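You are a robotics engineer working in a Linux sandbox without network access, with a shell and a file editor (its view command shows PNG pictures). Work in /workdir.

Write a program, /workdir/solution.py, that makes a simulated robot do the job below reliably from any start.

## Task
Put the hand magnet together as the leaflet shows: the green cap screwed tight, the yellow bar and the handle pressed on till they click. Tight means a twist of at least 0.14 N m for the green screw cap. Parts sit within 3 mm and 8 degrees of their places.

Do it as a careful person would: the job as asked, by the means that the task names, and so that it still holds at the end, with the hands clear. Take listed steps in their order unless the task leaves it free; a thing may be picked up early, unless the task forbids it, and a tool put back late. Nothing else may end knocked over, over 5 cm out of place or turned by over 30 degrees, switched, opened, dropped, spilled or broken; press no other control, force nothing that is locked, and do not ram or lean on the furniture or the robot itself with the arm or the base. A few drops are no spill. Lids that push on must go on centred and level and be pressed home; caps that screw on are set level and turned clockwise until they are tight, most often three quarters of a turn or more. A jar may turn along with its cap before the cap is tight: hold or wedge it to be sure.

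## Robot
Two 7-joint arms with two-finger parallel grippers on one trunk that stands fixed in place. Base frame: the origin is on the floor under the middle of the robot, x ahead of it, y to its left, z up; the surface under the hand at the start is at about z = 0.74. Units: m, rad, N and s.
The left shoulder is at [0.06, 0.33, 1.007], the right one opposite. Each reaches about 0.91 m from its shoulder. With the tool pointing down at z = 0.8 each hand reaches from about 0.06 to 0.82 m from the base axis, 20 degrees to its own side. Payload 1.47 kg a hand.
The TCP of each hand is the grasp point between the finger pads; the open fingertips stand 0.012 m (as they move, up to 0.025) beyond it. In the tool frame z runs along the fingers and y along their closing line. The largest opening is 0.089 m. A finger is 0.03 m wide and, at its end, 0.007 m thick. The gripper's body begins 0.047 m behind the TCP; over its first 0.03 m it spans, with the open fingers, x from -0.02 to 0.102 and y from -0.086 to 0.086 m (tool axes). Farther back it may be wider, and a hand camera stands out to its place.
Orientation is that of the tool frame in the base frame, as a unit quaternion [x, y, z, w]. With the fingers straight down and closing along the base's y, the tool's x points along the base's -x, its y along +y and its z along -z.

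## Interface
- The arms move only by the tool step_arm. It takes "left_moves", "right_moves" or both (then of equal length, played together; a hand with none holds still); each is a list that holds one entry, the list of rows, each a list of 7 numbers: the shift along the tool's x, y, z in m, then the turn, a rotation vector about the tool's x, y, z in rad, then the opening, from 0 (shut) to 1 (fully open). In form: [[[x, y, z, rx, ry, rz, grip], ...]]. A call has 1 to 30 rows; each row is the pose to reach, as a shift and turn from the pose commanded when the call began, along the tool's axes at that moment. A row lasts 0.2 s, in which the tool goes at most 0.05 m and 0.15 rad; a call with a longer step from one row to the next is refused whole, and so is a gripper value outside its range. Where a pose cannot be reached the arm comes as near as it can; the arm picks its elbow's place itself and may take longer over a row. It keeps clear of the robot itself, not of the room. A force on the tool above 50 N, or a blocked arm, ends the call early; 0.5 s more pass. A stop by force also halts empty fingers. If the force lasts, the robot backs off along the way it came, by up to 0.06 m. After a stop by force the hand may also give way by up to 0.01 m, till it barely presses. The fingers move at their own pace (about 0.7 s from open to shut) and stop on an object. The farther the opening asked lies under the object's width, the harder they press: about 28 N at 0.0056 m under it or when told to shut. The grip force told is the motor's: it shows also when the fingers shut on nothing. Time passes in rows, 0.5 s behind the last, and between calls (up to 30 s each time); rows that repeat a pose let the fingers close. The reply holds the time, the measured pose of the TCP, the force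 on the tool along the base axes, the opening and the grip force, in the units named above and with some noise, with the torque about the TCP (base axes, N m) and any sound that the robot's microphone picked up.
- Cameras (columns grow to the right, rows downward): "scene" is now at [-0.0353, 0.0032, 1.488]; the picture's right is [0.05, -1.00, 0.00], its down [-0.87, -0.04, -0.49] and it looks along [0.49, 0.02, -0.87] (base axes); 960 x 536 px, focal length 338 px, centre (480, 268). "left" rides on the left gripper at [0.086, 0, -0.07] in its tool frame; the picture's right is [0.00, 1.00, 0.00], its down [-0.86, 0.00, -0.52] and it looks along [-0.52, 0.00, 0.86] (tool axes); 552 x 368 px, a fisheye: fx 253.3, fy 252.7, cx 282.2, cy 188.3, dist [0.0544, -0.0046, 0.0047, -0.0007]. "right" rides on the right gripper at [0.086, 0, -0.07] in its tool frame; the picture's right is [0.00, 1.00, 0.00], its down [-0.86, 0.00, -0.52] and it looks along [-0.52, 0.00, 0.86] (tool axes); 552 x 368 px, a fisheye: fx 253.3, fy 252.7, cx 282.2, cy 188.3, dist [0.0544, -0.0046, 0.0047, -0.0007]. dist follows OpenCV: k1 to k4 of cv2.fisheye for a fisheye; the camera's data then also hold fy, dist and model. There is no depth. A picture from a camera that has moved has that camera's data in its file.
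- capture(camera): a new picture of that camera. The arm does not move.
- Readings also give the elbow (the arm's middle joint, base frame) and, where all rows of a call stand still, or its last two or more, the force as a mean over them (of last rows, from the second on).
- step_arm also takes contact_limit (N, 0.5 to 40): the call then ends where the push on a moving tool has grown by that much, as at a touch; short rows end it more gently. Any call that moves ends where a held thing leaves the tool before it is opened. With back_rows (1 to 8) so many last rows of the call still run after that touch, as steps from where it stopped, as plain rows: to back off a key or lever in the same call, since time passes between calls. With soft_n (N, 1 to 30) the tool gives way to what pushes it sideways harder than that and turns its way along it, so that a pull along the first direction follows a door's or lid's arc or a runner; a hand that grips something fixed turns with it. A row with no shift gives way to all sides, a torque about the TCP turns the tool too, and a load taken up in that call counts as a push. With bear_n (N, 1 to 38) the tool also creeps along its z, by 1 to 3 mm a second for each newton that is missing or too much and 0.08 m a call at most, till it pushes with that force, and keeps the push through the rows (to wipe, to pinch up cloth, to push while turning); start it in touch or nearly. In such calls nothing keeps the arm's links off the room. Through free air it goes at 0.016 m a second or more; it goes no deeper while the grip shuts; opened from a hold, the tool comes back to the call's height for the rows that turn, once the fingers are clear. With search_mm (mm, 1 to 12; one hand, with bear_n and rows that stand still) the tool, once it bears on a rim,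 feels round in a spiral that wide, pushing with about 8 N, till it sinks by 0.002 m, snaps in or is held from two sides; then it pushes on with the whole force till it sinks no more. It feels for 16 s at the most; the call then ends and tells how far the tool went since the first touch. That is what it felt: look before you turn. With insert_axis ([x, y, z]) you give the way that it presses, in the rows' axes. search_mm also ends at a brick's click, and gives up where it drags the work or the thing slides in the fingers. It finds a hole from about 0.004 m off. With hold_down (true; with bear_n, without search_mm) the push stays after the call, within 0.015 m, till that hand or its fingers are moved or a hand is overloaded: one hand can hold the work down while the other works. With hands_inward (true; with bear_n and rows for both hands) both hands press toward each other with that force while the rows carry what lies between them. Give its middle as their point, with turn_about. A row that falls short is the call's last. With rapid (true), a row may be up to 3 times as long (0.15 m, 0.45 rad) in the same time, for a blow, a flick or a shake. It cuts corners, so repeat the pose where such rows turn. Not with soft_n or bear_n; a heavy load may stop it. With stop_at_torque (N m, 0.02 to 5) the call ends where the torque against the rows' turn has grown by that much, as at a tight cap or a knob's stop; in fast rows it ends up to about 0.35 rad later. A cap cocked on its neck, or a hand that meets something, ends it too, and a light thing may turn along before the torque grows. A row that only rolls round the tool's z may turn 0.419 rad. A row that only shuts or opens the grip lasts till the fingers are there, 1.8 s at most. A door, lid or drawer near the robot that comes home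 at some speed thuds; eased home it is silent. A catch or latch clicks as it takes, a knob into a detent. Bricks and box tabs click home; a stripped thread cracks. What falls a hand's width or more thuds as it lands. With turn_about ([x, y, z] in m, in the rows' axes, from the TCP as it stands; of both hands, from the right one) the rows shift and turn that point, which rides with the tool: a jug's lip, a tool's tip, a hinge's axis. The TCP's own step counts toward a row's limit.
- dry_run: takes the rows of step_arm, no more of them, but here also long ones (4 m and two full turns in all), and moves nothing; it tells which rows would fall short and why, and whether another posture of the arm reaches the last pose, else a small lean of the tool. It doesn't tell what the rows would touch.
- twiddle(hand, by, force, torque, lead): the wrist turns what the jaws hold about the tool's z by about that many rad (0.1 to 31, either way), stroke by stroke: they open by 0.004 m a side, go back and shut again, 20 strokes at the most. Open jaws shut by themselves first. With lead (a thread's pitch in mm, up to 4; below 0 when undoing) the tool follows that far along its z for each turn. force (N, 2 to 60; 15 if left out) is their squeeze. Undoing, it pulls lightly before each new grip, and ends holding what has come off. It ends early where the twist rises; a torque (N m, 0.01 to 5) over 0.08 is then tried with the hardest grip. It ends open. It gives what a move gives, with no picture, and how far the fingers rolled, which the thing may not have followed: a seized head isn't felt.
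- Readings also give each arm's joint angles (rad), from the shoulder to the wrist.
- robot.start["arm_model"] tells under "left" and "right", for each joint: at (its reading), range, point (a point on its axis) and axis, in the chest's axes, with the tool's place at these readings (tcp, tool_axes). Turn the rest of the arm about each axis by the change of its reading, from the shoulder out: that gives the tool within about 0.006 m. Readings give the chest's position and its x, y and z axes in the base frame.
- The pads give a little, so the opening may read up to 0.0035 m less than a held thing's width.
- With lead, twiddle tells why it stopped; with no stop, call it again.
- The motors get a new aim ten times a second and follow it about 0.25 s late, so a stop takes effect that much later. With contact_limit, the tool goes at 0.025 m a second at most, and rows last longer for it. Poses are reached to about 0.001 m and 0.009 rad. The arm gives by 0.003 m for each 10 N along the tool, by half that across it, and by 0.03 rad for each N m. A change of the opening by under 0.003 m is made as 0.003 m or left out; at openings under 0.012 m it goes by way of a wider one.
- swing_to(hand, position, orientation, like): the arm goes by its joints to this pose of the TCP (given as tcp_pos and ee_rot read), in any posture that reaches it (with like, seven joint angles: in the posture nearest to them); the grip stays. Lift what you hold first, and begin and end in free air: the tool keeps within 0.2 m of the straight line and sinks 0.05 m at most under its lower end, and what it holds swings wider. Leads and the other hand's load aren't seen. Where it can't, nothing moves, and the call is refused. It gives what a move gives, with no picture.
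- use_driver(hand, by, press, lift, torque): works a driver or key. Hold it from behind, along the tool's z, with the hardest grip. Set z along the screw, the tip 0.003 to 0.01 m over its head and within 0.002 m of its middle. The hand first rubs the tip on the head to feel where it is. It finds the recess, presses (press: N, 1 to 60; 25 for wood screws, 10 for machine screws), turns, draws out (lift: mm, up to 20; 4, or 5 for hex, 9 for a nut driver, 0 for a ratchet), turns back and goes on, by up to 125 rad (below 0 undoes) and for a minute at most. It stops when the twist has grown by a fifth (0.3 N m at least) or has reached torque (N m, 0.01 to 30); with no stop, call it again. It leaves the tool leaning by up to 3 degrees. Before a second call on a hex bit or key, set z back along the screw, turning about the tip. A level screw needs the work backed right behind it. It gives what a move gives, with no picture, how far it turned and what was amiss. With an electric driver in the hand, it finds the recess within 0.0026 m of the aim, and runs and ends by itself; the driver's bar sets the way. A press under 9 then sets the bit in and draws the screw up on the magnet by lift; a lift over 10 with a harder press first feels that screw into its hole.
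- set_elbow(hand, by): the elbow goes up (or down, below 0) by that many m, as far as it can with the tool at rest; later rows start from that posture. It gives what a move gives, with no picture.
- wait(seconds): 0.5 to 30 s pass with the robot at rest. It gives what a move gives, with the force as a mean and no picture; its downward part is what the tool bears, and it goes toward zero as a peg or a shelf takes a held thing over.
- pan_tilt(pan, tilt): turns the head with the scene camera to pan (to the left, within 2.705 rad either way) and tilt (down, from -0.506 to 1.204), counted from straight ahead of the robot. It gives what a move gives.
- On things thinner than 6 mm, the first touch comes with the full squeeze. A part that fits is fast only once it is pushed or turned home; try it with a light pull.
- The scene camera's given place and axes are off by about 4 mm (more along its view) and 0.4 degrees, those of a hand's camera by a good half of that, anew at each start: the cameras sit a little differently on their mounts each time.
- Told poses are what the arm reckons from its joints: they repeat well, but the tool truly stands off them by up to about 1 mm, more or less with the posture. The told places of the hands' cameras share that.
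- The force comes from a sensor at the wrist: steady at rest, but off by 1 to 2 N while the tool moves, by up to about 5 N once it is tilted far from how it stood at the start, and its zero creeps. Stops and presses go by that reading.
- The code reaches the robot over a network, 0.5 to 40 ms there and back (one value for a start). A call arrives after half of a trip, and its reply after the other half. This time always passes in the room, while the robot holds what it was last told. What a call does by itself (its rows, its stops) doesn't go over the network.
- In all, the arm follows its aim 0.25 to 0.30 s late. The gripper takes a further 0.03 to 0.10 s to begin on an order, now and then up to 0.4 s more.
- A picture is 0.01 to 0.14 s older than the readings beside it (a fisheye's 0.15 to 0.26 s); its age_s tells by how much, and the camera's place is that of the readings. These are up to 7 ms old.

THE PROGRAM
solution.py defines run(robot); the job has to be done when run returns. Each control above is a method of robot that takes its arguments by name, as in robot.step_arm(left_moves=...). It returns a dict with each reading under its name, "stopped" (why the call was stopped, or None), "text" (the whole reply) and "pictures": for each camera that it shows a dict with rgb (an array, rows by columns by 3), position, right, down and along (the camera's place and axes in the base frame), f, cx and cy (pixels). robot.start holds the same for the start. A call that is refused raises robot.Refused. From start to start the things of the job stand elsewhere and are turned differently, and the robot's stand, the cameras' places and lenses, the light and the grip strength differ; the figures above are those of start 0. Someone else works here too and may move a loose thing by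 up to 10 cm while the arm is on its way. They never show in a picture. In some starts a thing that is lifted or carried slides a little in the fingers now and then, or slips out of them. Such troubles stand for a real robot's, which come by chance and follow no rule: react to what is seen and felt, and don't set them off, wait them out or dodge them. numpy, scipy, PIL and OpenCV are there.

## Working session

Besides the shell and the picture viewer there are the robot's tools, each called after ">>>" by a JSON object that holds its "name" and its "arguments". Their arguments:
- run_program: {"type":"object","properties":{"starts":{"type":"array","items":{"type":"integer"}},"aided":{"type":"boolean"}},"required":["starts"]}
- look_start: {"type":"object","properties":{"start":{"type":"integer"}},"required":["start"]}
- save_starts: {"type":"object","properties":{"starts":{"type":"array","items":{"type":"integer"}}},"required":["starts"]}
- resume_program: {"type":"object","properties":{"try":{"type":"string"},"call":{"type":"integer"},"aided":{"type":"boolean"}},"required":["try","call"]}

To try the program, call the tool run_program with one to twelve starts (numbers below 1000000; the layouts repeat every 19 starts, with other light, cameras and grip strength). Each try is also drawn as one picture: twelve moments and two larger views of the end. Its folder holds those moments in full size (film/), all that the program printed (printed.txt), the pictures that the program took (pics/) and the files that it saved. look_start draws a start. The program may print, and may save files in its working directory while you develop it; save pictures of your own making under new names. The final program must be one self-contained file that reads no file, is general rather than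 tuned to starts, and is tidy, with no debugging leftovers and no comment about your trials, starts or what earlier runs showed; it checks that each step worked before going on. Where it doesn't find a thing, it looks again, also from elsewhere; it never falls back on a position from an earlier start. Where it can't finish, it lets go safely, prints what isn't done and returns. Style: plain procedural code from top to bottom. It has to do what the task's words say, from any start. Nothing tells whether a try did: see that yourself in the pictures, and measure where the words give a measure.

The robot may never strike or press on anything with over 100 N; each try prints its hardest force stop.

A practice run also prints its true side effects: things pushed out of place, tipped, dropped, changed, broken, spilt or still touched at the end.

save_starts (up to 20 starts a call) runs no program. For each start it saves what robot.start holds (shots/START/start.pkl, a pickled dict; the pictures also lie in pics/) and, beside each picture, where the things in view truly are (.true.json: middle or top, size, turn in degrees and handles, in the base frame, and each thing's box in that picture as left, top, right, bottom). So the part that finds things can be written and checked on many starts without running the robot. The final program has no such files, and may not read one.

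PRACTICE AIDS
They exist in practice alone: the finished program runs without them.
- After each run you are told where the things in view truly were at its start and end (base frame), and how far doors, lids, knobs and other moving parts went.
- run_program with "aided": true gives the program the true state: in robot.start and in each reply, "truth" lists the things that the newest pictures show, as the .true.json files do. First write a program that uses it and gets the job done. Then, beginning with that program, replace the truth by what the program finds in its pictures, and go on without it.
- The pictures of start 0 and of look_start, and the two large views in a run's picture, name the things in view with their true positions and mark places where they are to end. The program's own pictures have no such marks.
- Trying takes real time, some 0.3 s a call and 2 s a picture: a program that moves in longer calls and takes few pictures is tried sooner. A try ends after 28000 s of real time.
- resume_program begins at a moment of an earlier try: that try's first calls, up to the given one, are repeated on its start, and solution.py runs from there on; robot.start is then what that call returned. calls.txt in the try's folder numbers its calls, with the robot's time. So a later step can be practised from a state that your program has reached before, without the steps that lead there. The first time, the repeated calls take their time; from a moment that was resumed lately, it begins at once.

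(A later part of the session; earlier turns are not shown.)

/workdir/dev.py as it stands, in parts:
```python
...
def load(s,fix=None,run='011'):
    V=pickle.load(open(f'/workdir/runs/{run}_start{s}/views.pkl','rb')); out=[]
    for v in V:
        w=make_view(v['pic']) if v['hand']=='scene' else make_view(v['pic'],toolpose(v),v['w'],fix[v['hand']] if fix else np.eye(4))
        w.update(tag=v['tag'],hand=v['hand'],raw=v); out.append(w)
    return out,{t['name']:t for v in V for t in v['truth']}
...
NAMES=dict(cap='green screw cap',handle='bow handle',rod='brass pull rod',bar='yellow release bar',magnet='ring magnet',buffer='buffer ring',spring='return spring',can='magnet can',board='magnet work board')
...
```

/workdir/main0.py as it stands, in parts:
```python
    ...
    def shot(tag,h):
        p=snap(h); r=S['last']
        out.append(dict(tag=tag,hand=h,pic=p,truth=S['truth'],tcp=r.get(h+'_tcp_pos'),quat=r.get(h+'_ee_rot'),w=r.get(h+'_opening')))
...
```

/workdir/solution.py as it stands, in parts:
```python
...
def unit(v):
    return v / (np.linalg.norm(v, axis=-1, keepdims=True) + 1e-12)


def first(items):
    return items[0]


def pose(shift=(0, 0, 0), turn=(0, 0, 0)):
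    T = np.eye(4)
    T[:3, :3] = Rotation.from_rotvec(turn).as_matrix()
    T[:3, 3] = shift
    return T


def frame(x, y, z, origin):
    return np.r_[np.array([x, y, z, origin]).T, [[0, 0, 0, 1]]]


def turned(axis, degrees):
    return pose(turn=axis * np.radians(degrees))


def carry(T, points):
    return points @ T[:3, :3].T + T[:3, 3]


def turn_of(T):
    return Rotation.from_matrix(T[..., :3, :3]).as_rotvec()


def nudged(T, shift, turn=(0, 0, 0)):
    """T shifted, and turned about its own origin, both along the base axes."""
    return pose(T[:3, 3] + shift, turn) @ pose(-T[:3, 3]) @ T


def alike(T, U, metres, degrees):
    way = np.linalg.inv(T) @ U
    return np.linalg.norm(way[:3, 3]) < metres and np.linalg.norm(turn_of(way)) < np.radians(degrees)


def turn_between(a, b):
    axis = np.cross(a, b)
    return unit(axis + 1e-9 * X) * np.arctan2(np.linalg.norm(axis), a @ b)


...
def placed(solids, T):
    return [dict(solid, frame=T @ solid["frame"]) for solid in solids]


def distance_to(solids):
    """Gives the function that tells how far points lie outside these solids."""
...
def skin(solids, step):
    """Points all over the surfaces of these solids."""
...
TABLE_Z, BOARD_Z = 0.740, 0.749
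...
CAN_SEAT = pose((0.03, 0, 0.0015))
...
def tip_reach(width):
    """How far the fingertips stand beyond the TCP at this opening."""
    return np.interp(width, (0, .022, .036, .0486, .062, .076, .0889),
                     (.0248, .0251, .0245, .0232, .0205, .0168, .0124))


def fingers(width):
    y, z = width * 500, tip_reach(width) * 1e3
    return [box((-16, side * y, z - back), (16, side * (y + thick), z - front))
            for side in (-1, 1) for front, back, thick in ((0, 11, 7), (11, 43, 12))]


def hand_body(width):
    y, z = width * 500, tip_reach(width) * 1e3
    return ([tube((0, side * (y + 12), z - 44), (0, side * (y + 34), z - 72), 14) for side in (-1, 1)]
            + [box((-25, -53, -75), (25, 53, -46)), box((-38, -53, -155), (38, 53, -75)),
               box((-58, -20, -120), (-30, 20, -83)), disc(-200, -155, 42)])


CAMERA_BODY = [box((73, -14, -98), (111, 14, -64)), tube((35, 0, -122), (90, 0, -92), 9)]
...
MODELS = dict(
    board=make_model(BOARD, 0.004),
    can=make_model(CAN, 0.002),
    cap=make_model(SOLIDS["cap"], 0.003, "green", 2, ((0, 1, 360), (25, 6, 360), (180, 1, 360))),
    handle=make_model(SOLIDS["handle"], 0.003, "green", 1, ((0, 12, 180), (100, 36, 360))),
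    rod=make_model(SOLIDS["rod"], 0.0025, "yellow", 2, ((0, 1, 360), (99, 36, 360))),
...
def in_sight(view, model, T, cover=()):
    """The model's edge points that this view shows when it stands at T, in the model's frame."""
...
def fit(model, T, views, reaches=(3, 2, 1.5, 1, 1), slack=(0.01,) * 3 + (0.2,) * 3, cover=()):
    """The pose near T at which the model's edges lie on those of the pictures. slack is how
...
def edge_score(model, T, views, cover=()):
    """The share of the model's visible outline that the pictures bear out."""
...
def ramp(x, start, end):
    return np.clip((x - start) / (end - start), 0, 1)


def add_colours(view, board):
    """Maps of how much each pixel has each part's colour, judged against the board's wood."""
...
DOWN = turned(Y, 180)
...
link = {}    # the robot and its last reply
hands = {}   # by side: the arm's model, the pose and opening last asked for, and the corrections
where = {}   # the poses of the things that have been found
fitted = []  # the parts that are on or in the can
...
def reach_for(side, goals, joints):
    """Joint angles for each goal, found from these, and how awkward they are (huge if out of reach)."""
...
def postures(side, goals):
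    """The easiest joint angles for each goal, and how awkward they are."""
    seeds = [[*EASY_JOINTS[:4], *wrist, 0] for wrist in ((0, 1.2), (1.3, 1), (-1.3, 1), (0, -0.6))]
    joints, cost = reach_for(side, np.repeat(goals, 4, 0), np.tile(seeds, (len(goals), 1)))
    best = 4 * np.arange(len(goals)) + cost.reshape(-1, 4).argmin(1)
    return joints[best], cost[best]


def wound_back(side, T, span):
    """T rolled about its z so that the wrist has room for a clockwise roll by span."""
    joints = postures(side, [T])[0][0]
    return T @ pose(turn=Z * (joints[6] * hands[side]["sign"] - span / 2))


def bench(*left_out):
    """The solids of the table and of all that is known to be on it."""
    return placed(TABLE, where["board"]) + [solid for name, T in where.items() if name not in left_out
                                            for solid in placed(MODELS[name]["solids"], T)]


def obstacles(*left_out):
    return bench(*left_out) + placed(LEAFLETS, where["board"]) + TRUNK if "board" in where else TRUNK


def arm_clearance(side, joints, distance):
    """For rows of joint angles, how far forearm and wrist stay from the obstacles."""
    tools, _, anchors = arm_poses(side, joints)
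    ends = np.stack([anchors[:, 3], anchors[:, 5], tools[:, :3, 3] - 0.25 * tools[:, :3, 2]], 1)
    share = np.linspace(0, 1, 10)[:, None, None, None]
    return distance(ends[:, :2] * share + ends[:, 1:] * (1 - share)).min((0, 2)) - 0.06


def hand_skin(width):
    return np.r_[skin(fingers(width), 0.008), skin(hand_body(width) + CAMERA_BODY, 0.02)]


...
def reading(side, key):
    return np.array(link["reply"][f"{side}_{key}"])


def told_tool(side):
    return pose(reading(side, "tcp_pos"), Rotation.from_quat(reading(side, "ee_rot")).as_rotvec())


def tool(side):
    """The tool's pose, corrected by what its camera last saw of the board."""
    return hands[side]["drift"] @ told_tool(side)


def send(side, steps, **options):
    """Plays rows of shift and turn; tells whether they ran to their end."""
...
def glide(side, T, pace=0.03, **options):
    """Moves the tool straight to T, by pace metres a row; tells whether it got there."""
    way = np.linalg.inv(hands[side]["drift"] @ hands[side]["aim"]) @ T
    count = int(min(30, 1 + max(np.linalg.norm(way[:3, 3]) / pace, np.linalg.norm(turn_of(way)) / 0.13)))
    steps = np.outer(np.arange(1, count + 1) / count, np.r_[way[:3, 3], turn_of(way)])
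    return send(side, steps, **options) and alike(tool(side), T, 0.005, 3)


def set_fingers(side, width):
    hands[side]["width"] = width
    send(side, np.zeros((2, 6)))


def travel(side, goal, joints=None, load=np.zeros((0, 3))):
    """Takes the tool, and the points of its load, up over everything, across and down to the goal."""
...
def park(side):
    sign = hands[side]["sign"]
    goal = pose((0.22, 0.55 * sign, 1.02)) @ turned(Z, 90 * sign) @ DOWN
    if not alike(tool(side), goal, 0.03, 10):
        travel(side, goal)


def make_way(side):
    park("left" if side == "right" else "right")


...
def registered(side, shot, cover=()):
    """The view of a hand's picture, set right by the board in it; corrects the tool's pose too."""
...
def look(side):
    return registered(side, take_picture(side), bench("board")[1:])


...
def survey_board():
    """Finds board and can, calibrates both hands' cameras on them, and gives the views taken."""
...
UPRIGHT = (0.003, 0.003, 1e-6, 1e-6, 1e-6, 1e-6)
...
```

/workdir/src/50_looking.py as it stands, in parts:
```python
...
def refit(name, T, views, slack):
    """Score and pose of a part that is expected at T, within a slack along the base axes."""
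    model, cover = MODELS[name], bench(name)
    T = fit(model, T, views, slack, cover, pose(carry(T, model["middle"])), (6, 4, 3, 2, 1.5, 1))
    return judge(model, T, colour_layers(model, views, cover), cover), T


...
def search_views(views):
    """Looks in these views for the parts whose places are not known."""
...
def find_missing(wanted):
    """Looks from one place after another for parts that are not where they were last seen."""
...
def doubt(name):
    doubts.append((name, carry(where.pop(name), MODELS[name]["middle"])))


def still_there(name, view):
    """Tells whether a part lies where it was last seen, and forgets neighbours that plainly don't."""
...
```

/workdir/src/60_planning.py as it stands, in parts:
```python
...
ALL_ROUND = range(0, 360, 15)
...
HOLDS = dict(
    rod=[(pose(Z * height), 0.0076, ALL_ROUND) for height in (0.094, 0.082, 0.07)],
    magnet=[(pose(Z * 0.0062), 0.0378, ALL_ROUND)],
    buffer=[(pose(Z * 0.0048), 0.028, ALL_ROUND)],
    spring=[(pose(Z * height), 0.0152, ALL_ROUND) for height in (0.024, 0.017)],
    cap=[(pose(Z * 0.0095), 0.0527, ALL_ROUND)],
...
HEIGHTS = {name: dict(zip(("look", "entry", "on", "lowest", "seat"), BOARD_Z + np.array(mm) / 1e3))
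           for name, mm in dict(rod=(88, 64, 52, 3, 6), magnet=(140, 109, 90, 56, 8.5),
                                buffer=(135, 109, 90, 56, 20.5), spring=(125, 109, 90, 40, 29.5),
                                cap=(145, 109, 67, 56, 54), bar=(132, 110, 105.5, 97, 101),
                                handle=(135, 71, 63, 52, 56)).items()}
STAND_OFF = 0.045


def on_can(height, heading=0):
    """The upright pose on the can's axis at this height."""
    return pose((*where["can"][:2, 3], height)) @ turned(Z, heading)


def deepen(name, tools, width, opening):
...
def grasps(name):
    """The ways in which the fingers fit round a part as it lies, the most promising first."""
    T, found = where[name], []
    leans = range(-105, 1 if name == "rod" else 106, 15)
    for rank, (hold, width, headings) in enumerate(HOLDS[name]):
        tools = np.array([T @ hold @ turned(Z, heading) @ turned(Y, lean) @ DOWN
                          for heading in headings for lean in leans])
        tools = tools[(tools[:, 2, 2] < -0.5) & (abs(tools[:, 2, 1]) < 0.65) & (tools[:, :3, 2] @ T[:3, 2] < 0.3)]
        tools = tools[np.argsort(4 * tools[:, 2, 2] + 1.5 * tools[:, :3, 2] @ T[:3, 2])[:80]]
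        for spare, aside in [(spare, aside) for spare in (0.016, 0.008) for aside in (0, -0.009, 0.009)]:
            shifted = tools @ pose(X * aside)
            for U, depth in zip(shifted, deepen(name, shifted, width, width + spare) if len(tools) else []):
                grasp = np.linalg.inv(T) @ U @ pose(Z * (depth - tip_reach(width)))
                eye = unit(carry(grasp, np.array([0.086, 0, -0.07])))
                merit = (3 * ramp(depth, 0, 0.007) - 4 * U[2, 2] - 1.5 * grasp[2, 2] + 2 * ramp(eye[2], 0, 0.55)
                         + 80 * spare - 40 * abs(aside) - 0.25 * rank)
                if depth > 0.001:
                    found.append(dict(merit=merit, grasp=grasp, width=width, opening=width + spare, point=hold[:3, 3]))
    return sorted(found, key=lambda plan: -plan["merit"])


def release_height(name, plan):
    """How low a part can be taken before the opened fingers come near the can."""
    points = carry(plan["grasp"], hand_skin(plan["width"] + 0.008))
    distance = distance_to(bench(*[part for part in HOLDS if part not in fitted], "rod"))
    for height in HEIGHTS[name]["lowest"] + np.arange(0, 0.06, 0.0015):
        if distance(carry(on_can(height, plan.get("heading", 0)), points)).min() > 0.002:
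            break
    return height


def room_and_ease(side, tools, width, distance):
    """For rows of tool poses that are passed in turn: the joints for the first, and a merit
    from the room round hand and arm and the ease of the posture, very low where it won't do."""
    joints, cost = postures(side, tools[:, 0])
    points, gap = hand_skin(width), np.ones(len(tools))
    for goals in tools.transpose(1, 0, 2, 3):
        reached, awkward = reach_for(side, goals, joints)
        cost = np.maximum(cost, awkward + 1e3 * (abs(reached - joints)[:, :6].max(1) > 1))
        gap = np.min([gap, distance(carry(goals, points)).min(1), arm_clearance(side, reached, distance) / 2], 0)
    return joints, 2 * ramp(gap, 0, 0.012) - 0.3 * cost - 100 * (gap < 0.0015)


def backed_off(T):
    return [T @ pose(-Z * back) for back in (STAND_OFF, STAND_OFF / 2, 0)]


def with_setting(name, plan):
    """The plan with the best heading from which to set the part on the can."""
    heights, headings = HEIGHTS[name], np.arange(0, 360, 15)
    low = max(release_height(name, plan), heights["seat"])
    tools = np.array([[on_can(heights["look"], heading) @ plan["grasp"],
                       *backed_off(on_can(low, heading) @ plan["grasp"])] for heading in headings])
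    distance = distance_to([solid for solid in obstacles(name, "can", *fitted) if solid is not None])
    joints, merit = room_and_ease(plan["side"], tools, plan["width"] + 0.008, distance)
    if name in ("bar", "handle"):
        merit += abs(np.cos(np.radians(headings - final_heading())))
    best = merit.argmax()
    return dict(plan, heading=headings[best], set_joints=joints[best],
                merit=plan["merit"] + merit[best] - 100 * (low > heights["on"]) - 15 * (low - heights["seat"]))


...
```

```bash
cd /workdir && python - <<'E'
p='src/60_planning.py'; s=open(p).read()
s=s[:s.index('def release_height')]+'''def release_height(name, plan):
    """How low a part can be taken before the opened hand comes near the can or the board."""
    points = carry(plan["grasp"], hand_skin(plan["width"] + LOOSENING))
    distance = distance_to(bench(*[part for part in HOLDS if part not in fitted]))
    for height in HEIGHTS[name]["lowest"] + np.arange(0, 0.06, 0.0015):
        if distance(carry(on_can(height, plan.get("heading", 0)), points)).min() > 0.002:
            break
    return height


def room_and_ease(side, tools, widths, solids, solids_for_fingers):
    """For rows of tool poses that are passed in turn: the joints for the first, and a merit
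    from the room round hand and arm and the ease of the posture, very low where it won't do."""
    distance = distance_to(solids)
    finger_distance = distance_to([solid for solid in solids_for_fingers if not solid.get("ground")])
    tips = np.array([skin(fingers(width), 0.006) for width in widths])
    body = np.array([skin(hand_body(width) + CAMERA_BODY, 0.015) for width in widths])
    (joints, cost), gap = postures(side, tools[:, 0]), np.ones(len(tools))
    for goals in tools.transpose(1, 0, 2, 3):
        reached, awkward = reach_for(side, goals, joints)
        cost = np.maximum(cost, awkward + 1e3 * (abs(reached - joints)[:, :6].max(1) > 1))
        gap = np.min([gap, finger_distance(carry(goals, tips)).min(1), distance(carry(goals, body)).min(1) - 0.003,
                      arm_clearance(side, reached, distance) / 2], 0)
    return joints, 2 * ramp(gap, 0, 0.012) - 0.3 * cost - 100 * (gap < 0.002)


def backed_off(T):
    return [T @ pose(-Z * back) for back in (STAND_OFF, STAND_OFF / 2, 0)]


def final_heading():
    """Bar and handle end up along the board's length."""
    return np.degrees(turn_of(where["board"])[2]) + 90


def with_setting(name, plan):
    """The plan with the best heading from which to set the part on the can."""
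    heights, headings = HEIGHTS[name], final_heading() + np.array(ALL_ROUND)
    low = max(release_height(name, plan), heights["seat"])
    tools = np.array([[on_can(heights["look"], heading) @ plan["grasp"],
                       *backed_off(on_can(low, heading) @ plan["grasp"])] for heading in headings])
    joints, merit = room_and_ease(plan["side"], tools, [plan["width"] + LOOSENING],
                                  obstacles(name), obstacles(name, "can", *fitted))
    merit += (name in ("bar", "handle")) * abs(np.cos(np.radians(ALL_ROUND)))
    best = merit.argmax()
    return dict(plan, heading=headings[best], set_joints=joints[best],
                merit=plan["merit"] + merit[best] - 100 * (low > heights["on"]) - 15 * (low - heights["seat"]))


def plan_for(name, failed):
    """The best way to take a part from the bench to the can, or None."""
    options = grasps(name)
    for option in options:
        option["merit"] -= 2 * sum(alike(option["grasp"], grasp, 0.006, 25) for grasp in failed)
    options.sort(key=merit_of, reverse=True)
    for start in range(0, min(len(options), 400), 50):
        batch, plans = options[start:start + 50], []
        tools = np.array([backed_off(where[name] @ plan["grasp"]) for plan in batch])
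        for side in hands:
            joints, merits = room_and_ease(side, tools, [plan["opening"] for plan in batch], obstacles(), obstacles(name))
            takes = [dict(plan, side=side, joints=angles, merit=plan["merit"] + merit)
                     for plan, angles, merit in zip(batch, joints, merits) if merit > -50]
            plans += [with_setting(name, plan) for plan in sorted(takes, key=merit_of)[-3:]]
        if plans and max(map(merit_of, plans)) > -50:
            return max(plans, key=merit_of)
    return None
'''
s=s.replace('''STAND_OFF = 0.045

''','''STAND_OFF = 0.045
LOOSENING = 0.008


def merit_of(plan):
    return plan["merit"]

''')
s=s.replace('''    """The ways in which the fingers fit round a part as it lies, the most promising first."""''','''    """The ways in which the fingers fit round a part as it lies, each with a merit."""''')
s=s.replace('''    return sorted(found, key=lambda plan: -plan["merit"])
''','''    return found
''')
open(p,'w').write(s)
E
cat > src/70_job.py <<'E'
# ---------------------------------------------------------------- taking and setting parts

ORDER = ("rod", "magnet", "buffer", "spring", "cap", "bar", "handle")
IN_HAND = (0.003, 0.001, 0.003, 0.01, 0.1, 0.005)
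ON_CAN = (0.003, 0.003, 0.003, 0.03, 0.03, 0.1)

# Offsets of the aim, toward the camera and across, for when a part meets the work.
OFFSETS = np.array([(0, 0), (0, 0), (1, 0), (-1, 0), (0, 1), (0, -1), (2, 0), (-2, 0),
                    (1.3, 1.3), (-1.3, -1.3), (-1.3, 1.3), (1.3, -1.3), (3, 0), (-3, 0)]) * 0.0011


def holding(plan):
    return -0.004 < reading(plan["side"], "opening") - plan["width"] < 0.003


def let_go(side, width):
    """Opens the fingers a little and draws the hand back along them."""
    set_fingers(side, width + LOOSENING)
    hands[side]["load"] = []
    glide(side, backed_off(tool(side))[0], pace=0.012)


def take(name, plan):
    """Grips a part where it lies; tells whether the hand has it."""
    side = plan["side"]
    make_way(side)
    set_fingers(side, plan["opening"])
    if not (travel(side, backed_off(where[name] @ plan["grasp"])[0], plan["joints"]) and still_there(name, look(side))):
        return False
    glide(side, where[name] @ plan["grasp"], pace=0.003, contact_limit=4)
    if still_there(name, look(side)) and alike(tool(side), where[name] @ plan["grasp"], 0.004, 4):
        offset = (np.linalg.inv(where[name] @ plan["grasp"]) @ tool(side))[:3, 3]
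        glide(side, tool(side) @ pose(-offset * Y))
        set_fingers(side, 0)
        if holding(plan):
            plan.update(grasp=plan["grasp"] @ pose(offset * (X + Z)), origin=tool(side), lay=where.pop(name))
            hands[side]["load"] = placed(MODELS[name]["solids"], np.linalg.inv(plan["grasp"]))
            return True
        doubt(name)
    let_go(side, plan["opening"] - LOOSENING)
    return False


def put_back(name, plan):
    """Sets a held part down where it was taken."""
    side = plan["side"]
    travel(side, nudged(plan["origin"], 0.03 * Z), plan["joints"])
    glide(side, plan["origin"], pace=0.002, contact_limit=3)
    let_go(side, plan["opening"] - LOOSENING)


def take_aim(name, plan):
    """Sees how the part sits in the hand and where the thing stands that it goes on. Gives the
    tool's pose in the part's frame, and how far off the can's axis the part has to go."""
    side, model = plan["side"], MODELS[name]
    view = look(side)
    T = tool(side) @ np.linalg.inv(plan["grasp"])
    axes = pose(carry(T, plan["point"]), turn_of(tool(side)))
    kept = fit(model, T, [view], np.array(IN_HAND) / 8, bench(), axes, (2, 1.5, 1))
    slid = fit(model, T, [view], IN_HAND, bench(), axes, (8, 6, 4, 3, 2, 1.5, 1))
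    scores = [edge_score(model, U, [view], bench()) for U in (kept, slid)]
    log("in hand", name, np.round(scores, 2), *[log_way(np.linalg.inv(axes) @ U @ np.linalg.inv(T) @ axes) for U in (kept, slid)])  #DEV
    T = slid if scores[1] > scores[0] + 0.08 else kept
    log_part("held", name, T)  #DEV
    hands[side]["load"] = placed(model["solids"], np.linalg.inv(tool(side)) @ T)
    goal = dict(rod="can", handle="cap").get(name, "rod")
    where[goal] = fit(MODELS[goal], where[goal], [view], UPRIGHT, bench(goal) + placed(model["solids"], T))
    log_part("goal %.2f" % edge_score(MODELS[goal], where[goal], [view], bench(goal) + placed(model["solids"], T)), goal, where[goal])  #DEV
    return np.linalg.inv(T) @ tool(side), where[goal][:3, 3] - on_can(where[goal][2, 3])[:3, 3]


def set_on(name, plan):
    """Takes the held part to the can and lowers it into place; tells whether it went on."""
    side, heights, grasp, aside = plan["side"], HEIGHTS[name], plan["grasp"], np.zeros(3)

    def at(height, shift):
        return nudged(on_can(height, plan["heading"]), shift) @ grasp

    travel(side, at(heights["look"], aside), plan["set_joints"])
    for ahead, across in OFFSETS:
        for _ in range(3):
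            if not holding(plan):
                return False
            glide(side, at(heights["look"], aside), pace=0.015)
            grasp, aside = take_aim(name, plan)
            if alike(tool(side), at(heights["look"], aside), 0.005, 3):
                break
        sideways = unit(np.cross(Z, carry(at(0, 0), np.array([0.086, 0, -0.07])) - on_can(0)[:3, 3]))
        shift = aside + ahead * np.cross(sideways, Z) + across * sideways
        low = release_height(name, dict(plan, grasp=grasp))
        glide(side, at(heights["entry"] + 0.015, shift), pace=0.005, contact_limit=4)
        glide(side, at(max(low, heights["on"] - 0.012), shift), pace=0.0015, contact_limit=3)
        foot = (tool(side) @ np.linalg.inv(grasp))[2, 3]
        log("thread", name, ahead, across, "foot %.4f low %.4f" % (foot, low))  #DEV
        if foot < heights["on"] and holding(plan):
            if not link["reply"]["stopped"]:
                glide(side, at(low, shift * (name not in ("magnet", "buffer", "spring"))), pace=0.002, contact_limit=3)
            where[name] = tool(side) @ np.linalg.inv(grasp)
            return True
    return False


def seated(name, side):
    """Looks down on the can; tells whether the part that was let go there has come to its seat."""
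    released = where.pop(name)
    T = pose((*where["can"][:2, 3], 0.99 if name == "handle" else 0.93)) @ DOWN
    T = wound_back(side, T, 0) @ pose(X * (-0.06 if name in ORDER[:4] else 0))
    set_fingers(side, 0.06)
    where[name] = released
    travel(side, T)
    view = look(side)
    seat = nudged(released, Z * (HEIGHTS[name]["seat"] - released[2, 3]))
    seat = pose(seat[:3, 3]) @ pose(turn=turn_between(seat[:3, 2], Z)) @ pose(turn=turn_of(seat))
    model, cover = MODELS[name], bench(name)
    inside, outside = (fit(model, U, [view], (0.002, 0.002, 0.001, 0.01, 0.01, 0.1), cover) for U in (seat, released))
    scores = [edge_score(model, U, [view], cover) for U in (inside, outside)]
    where[name] = pose((*inside[:2, 3], seat[2, 3]), turn_of(inside) * Z)
    log_part("seated %s" % np.round(scores, 2), name, inside)  #DEV
    return True


def bear(side, force, shift=(0, 0, 0)):
    """Pushes along the fingers with this force, and keeps pushing after the call."""
    return send(side, [[*(shift @ tool(side)[:3, :3]), 0, 0, 0]] * 8, bear_n=force)


def roll(side, angle, pace, **options):
    count = int(np.ceil(abs(angle) / pace))
    return send(side, np.outer(np.arange(1, count + 1) / count, [0, 0, 0, 0, 0, angle]), **options)


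def screw_cap(side):
    """Turns the cap clockwise, stroke by stroke, bearing down so that the can can't turn along."""
    start = wound_back(side, where["cap"] @ pose(Z * 0.06) @ DOWN, 4.5)
    set_fingers(side, 0.066)
    travel(side, start)
    where["cap"] = refit("cap", where["cap"], [look(side)], ON_CAN)[1]
    log_part("to screw", "cap", where["cap"])  #DEV
    start = pose((*where["cap"][:2, 3], HEIGHTS["cap"]["seat"] + 0.0075 + tip_reach(0.0527)), turn_of(start))
    for stroke in range(8):
        start[2, 3] = max(HEIGHTS["cap"]["seat"] + 0.0045 + tip_reach(0.0527), start[2, 3] + 0.003 * (stroke == 0) - 0.0015)
        glide(side, start, pace=0.004, contact_limit=4)
        set_fingers(side, 0)
        bear(side, 30)
        rest, twist, turn = reading(side, "wrist_torque")[2], 0, 0
        while twist < TIGHT and turn < 4.4:
            free = roll(side, 1.5, 0.1, bear_n=30, stop_at_torque=max(0.02, TIGHT + 0.02 - twist))
            twist, turn = reading(side, "wrist_torque")[2] - rest if free else TIGHT, turn + 1.5
        bear(side, 1)
        set_fingers(side, 0.066)
        if twist >= TIGHT:
            glide(side, nudged(start, 0.05 * Z) @ pose(turn=turn_of(np.linalg.inv(start) @ tool(side))))
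            where["cap"] = refit("cap", where["cap"], [look(side)], ON_CAN)[1]
            log_part("screwed", "cap", where["cap"])  #DEV
            where["cap"] = pose((*where["cap"][:2, 3], HEIGHTS["cap"]["seat"]))
            return True
        roll(side, -turn, 0.4)
    return False


TIGHT = 0.19


def turn_and_press(name, side):
    """Turns the loosely set bar or handle along the board and presses it down till it snaps."""
    top, width = dict(bar=(0.02, 0.0166), handle=(0.114, 0.0174))[name]
    for _ in range(3):
        heading = np.degrees(np.arctan2(where[name][1, 0], where[name][0, 0]))
        wrong = (final_heading() - heading + 90) % 180 - 90
        log("heading", name, wrong)  #DEV
        if abs(wrong) < 2.5:
            break
        grips = np.array([where[name] @ pose(Z * (top - (0.008 if name == "bar" else 0.014) + tip_reach(width)))
                          @ turned(Z, flip) @ DOWN for flip in (0, 180)])
        halfway = postures(side, grips @ turned(Z, -wrong / 2))[0]
        grip = grips[abs(halfway[:, 6]).argmin()]
        set_fingers(side, width + 0.02)
        travel(side, nudged(grip, 0.03 * Z))
        seen = refit(name, where[name], [look(side)], (0.002, 0.002, 0.0005, 0.01, 0.01, 0.1))[1]
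        log_part("to turn", name, seen)  #DEV
        turn = np.degrees(turn_of(seen @ np.linalg.inv(where[name]))[2])
        grip = nudged(grip, (seen - where[name])[:3, 3] * (X + Y)) @ turned(Z, -turn)
        glide(side, grip, pace=0.003, contact_limit=3)
        set_fingers(side, width - 0.002)
        glide(side, grip @ turned(Z, turn - wrong))
        where[name] = nudged(seen, 0, Z * np.radians(wrong - turn))
        let_go(side, width + 0.012)
        seen = refit(name, where[name], [look(side)], (0.002, 0.002, 0.0005, 0.01, 0.01, 0.1))[1]
        log_part("turned", name, seen)  #DEV
        where[name] = pose((*seen[:2, 3], HEIGHTS[name]["seat"]), turn_of(seen) * Z)
    set_fingers(side, 0)
    presses = np.array([where[name] @ pose(Z * (top + tip_reach(0))) @ turned(Z, flip) @ DOWN for flip in (0, 180)])
    press = presses[np.argmax(presses[:, :3, 0] @ tool(side)[:3, 0])]
    above = nudged(press, 0.015 * Z)
    if not (alike(tool(side), above, 0.04, 20) and glide(side, above)):
        travel(side, above)
    glide(side, nudged(press, -0.006 * Z), pace=0.0015, contact_limit=2)
    touch, snaps = tool(side)[:3, 3], link["snaps"]
    for force in (10, 17, 24, 31, 38, 38):
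        if link["snaps"] == snaps:
            bear(side, force, (touch - tool(side)[:3, 3] + 0.00015 * reading(side, "force")) * (X + Y))
    bear(side, 1)
    glide(side, nudged(press, 0.04 * Z))
    return link["snaps"] > snaps


def put_on(name):
    """Gets a part from the bench onto the can; gives the hand that did it."""
    failed = []
    for _ in range(8):
        find_missing(name)
        plan = plan_for(name, failed) if name in where else None
        log_plan(name, plan)  #DEV
        if plan is None:
            if name in where:
                doubt(name)
            continue
        side, lay = plan["side"], where[name]
        if take(name, plan):
            link["plan"] = name, plan
            if set_on(name, plan):
                let_go(side, plan["width"])
                if seated(name, side):
                    fitted.append(name)
                    return side
            elif holding(plan):
                put_back(name, plan)
            hands[side]["load"] = []
            doubts.append((name, lay[:3, 3]))
        failed.append(plan["grasp"])
    raise RuntimeError(f"the {name} could not be put on")


def start_up(robot):
    link.update(robot=robot, reply=robot.start, snaps=0)
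    for state in (where, fitted, doubts):
        state.clear()
    for side, sign in (("left", 1), ("right", -1)):
        hands[side] = dict(model=robot.start["arm_model"][side], sign=sign, aim=told_tool(side), load=[],
                           chest=frame(*robot.start["chest axes"], robot.start["chest position"]),
                           width=float(reading(side, "opening")), fix=np.eye(4), drift=np.eye(4))


def assemble():
    for name in ORDER:
        if name in fitted: continue  #DEV
        checkpoint(name)  #DEV
        side = put_on(name)
        if name == "cap" and not screw_cap(side):
            raise RuntimeError("the cap did not get tight")
        if name in ("bar", "handle") and not turn_and_press(name, side):
            raise RuntimeError(f"the {name} did not click")


def run(robot):
    start_up(robot)
    try:
        if not restore(robot):  #DEV
            search_views(survey_board())  #UNDENT
        assemble()
    except (RuntimeError, robot.Refused) as trouble:
        print("Not done:", trouble)
        log_trouble()  #DEV
    for side in hands:
        park(side)
    log_end()  #DEV
E
cat > dev_hooks.py <<'E'


# ================================================================ dev hooks
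import pickle, time, traceback, os, glob
DEV = dict(truth={}, calls=0, views=[], marks=[], t0=time.time())
TRUE_NAMES = dict(cap='green screw cap', handle='bow handle', rod='brass pull rod', bar='yellow release bar', magnet='ring magnet', buffer='buffer ring', spring='return spring', can='magnet can')
TRUE_MID = dict(cap=.008, handle=.0572, rod=.052, bar=.010, magnet=.006, buffer=.0045, spring=.0165, can=.031)
np.set_printoptions(precision=2, suppress=True, linewidth=250)


def log(*a):
    with open('log.txt', 'a') as f:
        print(*a, file=f)


def log_way(T):
    return '%s%s' % (np.round(T[:3, 3] * 1e3, 1), np.round(np.degrees(turn_of(T)), 1))


def log_call(name, a):
    r = link['reply']; DEV['calls'] += 1
    side = a.get('hand') or ('left' if 'left_moves' in a else 'right' if 'right_moves' in a else None)
    if side:
        opts = {k: v for k, v in a.items() if k in ('contact_limit', 'bear_n', 'stop_at_torque', 'search_mm', 'soft_n')}
        log('    #%d %.0fs %s %s' % (DEV['calls'], r['clock'], name, side), opts or '', np.round(reading(side, 'tcp_pos') * 1e3, 1), 'F', r[side + '_force'], 'T', r[side + '_wrist_torque'],
            'w', r[side + '_opening'], r[side + '_finger_force'], r.get('heard') or '', (r['stopped'] or '')[:110], np.round(reading(side, 'joint angles'), 1) if name == 'swing_to' else '')


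def log_view(side, shot, view, cover):
    d = hands[side]['drift']
    DEV['views'].append(dict(side=side, shot=shot, pose=view['pose'], fix=hands[side]['fix'], where=dict(where), load=hands[side]['load'], marks=[]))
    log('  view', len(DEV['views']) - 1, side, 'drift', (carry(d, shot[1][:3, 3]) - shot[1][:3, 3]) * 1e3, np.degrees(turn_of(d)), 'board %.2f n %d' % (edge_score(MODELS['board'], where['board'], [view], cover), len(in_sight(view, MODELS['board'], where['board'], cover)[0])))


def log_part(tag, name, T):
    t = DEV['truth'].get(TRUE_NAMES[name]); c = carry(T, TRUE_MID[name] * Z); tilt = np.degrees(np.arccos(np.clip(T[2, 2], -1, 1)))
    if DEV['views']: DEV['views'][-1]['marks'].append((tag, name, T))
    log(tag, name, np.round(c * 1e3, 1), 'tilt %.1f yaw %.1f' % (tilt, np.degrees(np.arctan2(T[1, 0], T[0, 0]))), '' if t is None else 'ERR %s true tilt %s yaw %s' % (np.round((c - t['centre']) * 1e3, 1), t['tilt'], t['yaw']))


def log_plan(name, p):
    if p is None: return log('PLAN', name, None)
    U = where[name] @ p['grasp']; g = p['grasp']; pt = carry(np.linalg.inv(g), p['point'])
    log('PLAN', name, p['side'], 'merit %.1f pick lean %.0f place lean %.0f cam up %.2f heading %.0f open %.3f depth %.1f aside %.1f hold %.3f low %.3f' % (
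        p['merit'], np.degrees(np.arccos(min(1, -U[2, 2]))), np.degrees(np.arccos(min(1, -g[2, 2]))), g[2, 0], p['heading'], p['opening'], (tip_reach(p['width']) - pt[2]) * 1e3, pt[0] * 1e3, p['point'][2], release_height(name, p)), p['joints'], p['set_joints'])


def log_trouble():
    log(traceback.format_exc())


def checkpoint(name):
    log('=====', name, 'after call', DEV['calls'], 'real %.0fs' % (time.time() - DEV['t0']))
    pickle.dump(dict(where=where, fitted=fitted, hands=hands, doubts=doubts, calls=DEV['calls'], clock=link['reply']['clock'], tcp=link['reply']['left_tcp_pos']), open('state_%s.pkl' % name, 'wb'))


def restore(robot):
    real = robot.capture
    def capture(camera):
        r = real(camera=camera); DEV['calls'] += 1
        t = r.get('truth')
        if t: DEV['truth'].update({x['name']: x for x in (t['things'] if isinstance(t, dict) else t)})
        return r
    robot.capture = capture
    if robot.start['clock'] < 1: return False
    for s in RESUME:
        s = pickle.loads(s)
        if abs(s['clock'] - robot.start['clock']) < 0.3:
            where.update(s['where']); fitted.extend(s['fitted']); hands.update(s['hands']); doubts.extend(s['doubts']); DEV['calls'] = s['calls']
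            return True
    raise ValueError('no state for clock %s' % robot.start['clock'])


def log_end():
    log('END real %.0fs' % (time.time() - DEV['t0']), fitted)


_run = run
def run(robot):
    try:
        _run(robot)
    except Exception:
        log_trouble(); raise
    finally:
        for v in DEV['views']:
            p = v['shot'][0]; v['shot'] = (dict(p, rgb=cv2.imencode('.png', np.asarray(p['rgb']))[1]), *v['shot'][1:])
        pickle.dump(DEV['views'], open('views.pkl', 'wb'))
E
cat > build.py <<'E'
"""build.py dev [state.pkl ...] | final"""
import sys,glob
src='\n\n'.join(open(f).read().rstrip('\n')+'\n' for f in sorted(glob.glob('/workdir/src/*.py')))
if sys.argv[1]=='final':
    out=[]
    for l in src.split('\n'):
        if l.endswith('#DEV'): continue
        if l.endswith('  #UNDENT'): l=l[4:-9]
        out.append(l)
    src='\n'.join(out)
else:
    src+=open('/workdir/dev_hooks.py').read()+'\nRESUME=%r\n'%[open(f,'rb').read() for f in sys.argv[2:]]
open('/workdir/solution.py','w').write(src)
compile(src,'solution.py','exec'); print(len(src.split('\n')),'lines')
E
sed -i "s#^exec(.*#exec('\\\\n'.join(open(f).read() for f in sorted(glob.glob('/workdir/src/*.py'))+['/workdir/dev_hooks.py']))\nlog=print#" dev.py && head -4 dev.py
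cat > t14.py <<'E'
# offline planner test on the true layouts
from dev import *
import json
st=pickle.load(open('shots/0/start.pkl','rb'))
class R: start=st
def truepose(n,t):
    yaw,tilt=t['yaw'],t['tilt']
    return t
for s in map(int,sys.argv[1:]):
    start_up(R)
    import os
    if os.path.exists(f'runs/012_start{s}/survey.pkl'):
        D=pickle.load(open(f'runs/012_start{s}/survey.pkl','rb')); where['board']=D['board']; where['can']=D['can']
        for h in hands: hands[h]['fix']=D['fix'][h]
        log=lambda *a:0
        views=[registered(side,shot) for side,*shot in D['shots']]
    else:
        F=pickle.load(open('fix.pkl','rb')); 
        V,T=load(s,F[s] if s in F else None); b=T[NAMES['board']]['centre']; where['board']=pose((*b[:2],BOARD_Z)); where['can']=where['board']@CAN_SEAT
        views=[v for v in V if v['hand']!='scene']
        for v in views:
            B1=fit(MODELS['board'],where['board'],[v],(.002,)*3+(.008,)*3); v['pose']=where['board']@np.linalg.inv(B1)@v['pose']; add_colours(v,where['board'])
    log=print
    search_views(views)
    pickle.dump(dict(where),open(f'where{s}.pkl','wb'))
E
export OMP_NUM_THREADS=1; python - <<'E'
import pickle
F=pickle.load(open('/workdir/fix.pkl','rb')); print(type(F), list(F)[:12], type(F[list(F)[0]]), F[list(F)[0]].keys() if isinstance(F[list(F)[0]],dict) else len(F[list(F)[0]]))
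E
cat t7.py
```

```text
import glob,pickle,sys,time
exec('\n'.join(open(f).read() for f in sorted(glob.glob('/workdir/src/*.py'))+['/workdir/dev_hooks.py']))
log=print
np.set_printoptions(precision=2,suppress=True,linewidth=200)
<class 'dict'> [0, 1, 2, 3, 4, 5, 6, 7, 8, 9] <class 'dict'> dict_keys(['left', 'leftB', 'right', 'rightB'])
from dev import *
FIX=pickle.load(open('fix.pkl','rb')); OUT={}
for s in eval(sys.argv[1]):
    V,T=load(s,FIX[s]); V=[v for v in V[1:] if v['tag']!='fingers']
    B=pose([*T['magnet work board']['centre'][:2],BOARD_Z])
    for v in V: register(v,B)
    can=fit(MODELS['can'],B@pose([.03,0,.0015]),V,cover=placed(BOARD[1:2],B)); 
    cover=placed(TABLE+BOARD,B)+placed(CAN,can); OUT[s]=dict(board=B,can=can)
    spots=carry(B,np.stack(np.meshgrid(np.arange(-.24,.13,.004),np.arange(-.46,.46,.004),[-.004]),-1)[:,:,0])
    o='%d can %s %.1f'%(s,*err('can',can,T))
    for n in ('cap','handle','rod','bar','magnet','buffer','spring'):
        t=time.time(); sc,P=search(MODELS[n],V,spots,cover); e,dt=err(n,P,T); OUT[s][n]=P
        rival=max(r[0] for r in search.results if np.linalg.norm(r[1][:3,3]-P[:3,3])>.04 or r[0]==0)
        o+='\n   %-6s %.2f rival %.2f e %s tilt %.1f  %.1fs'%(n,sc,rival,e.round(1),dt,time.time()-t) if np.linalg.norm(e)>2 or abs(dt)>3 or rival>sc-.2 or len(sys.argv)>2 else ' %s %.2f/%.2f'%(n[:3],sc,rival)
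        cover=cover+placed(SOLIDS[n],P)
    print(o,flush=True)
pickle.dump(OUT,open('poses.pkl','wb'))
```

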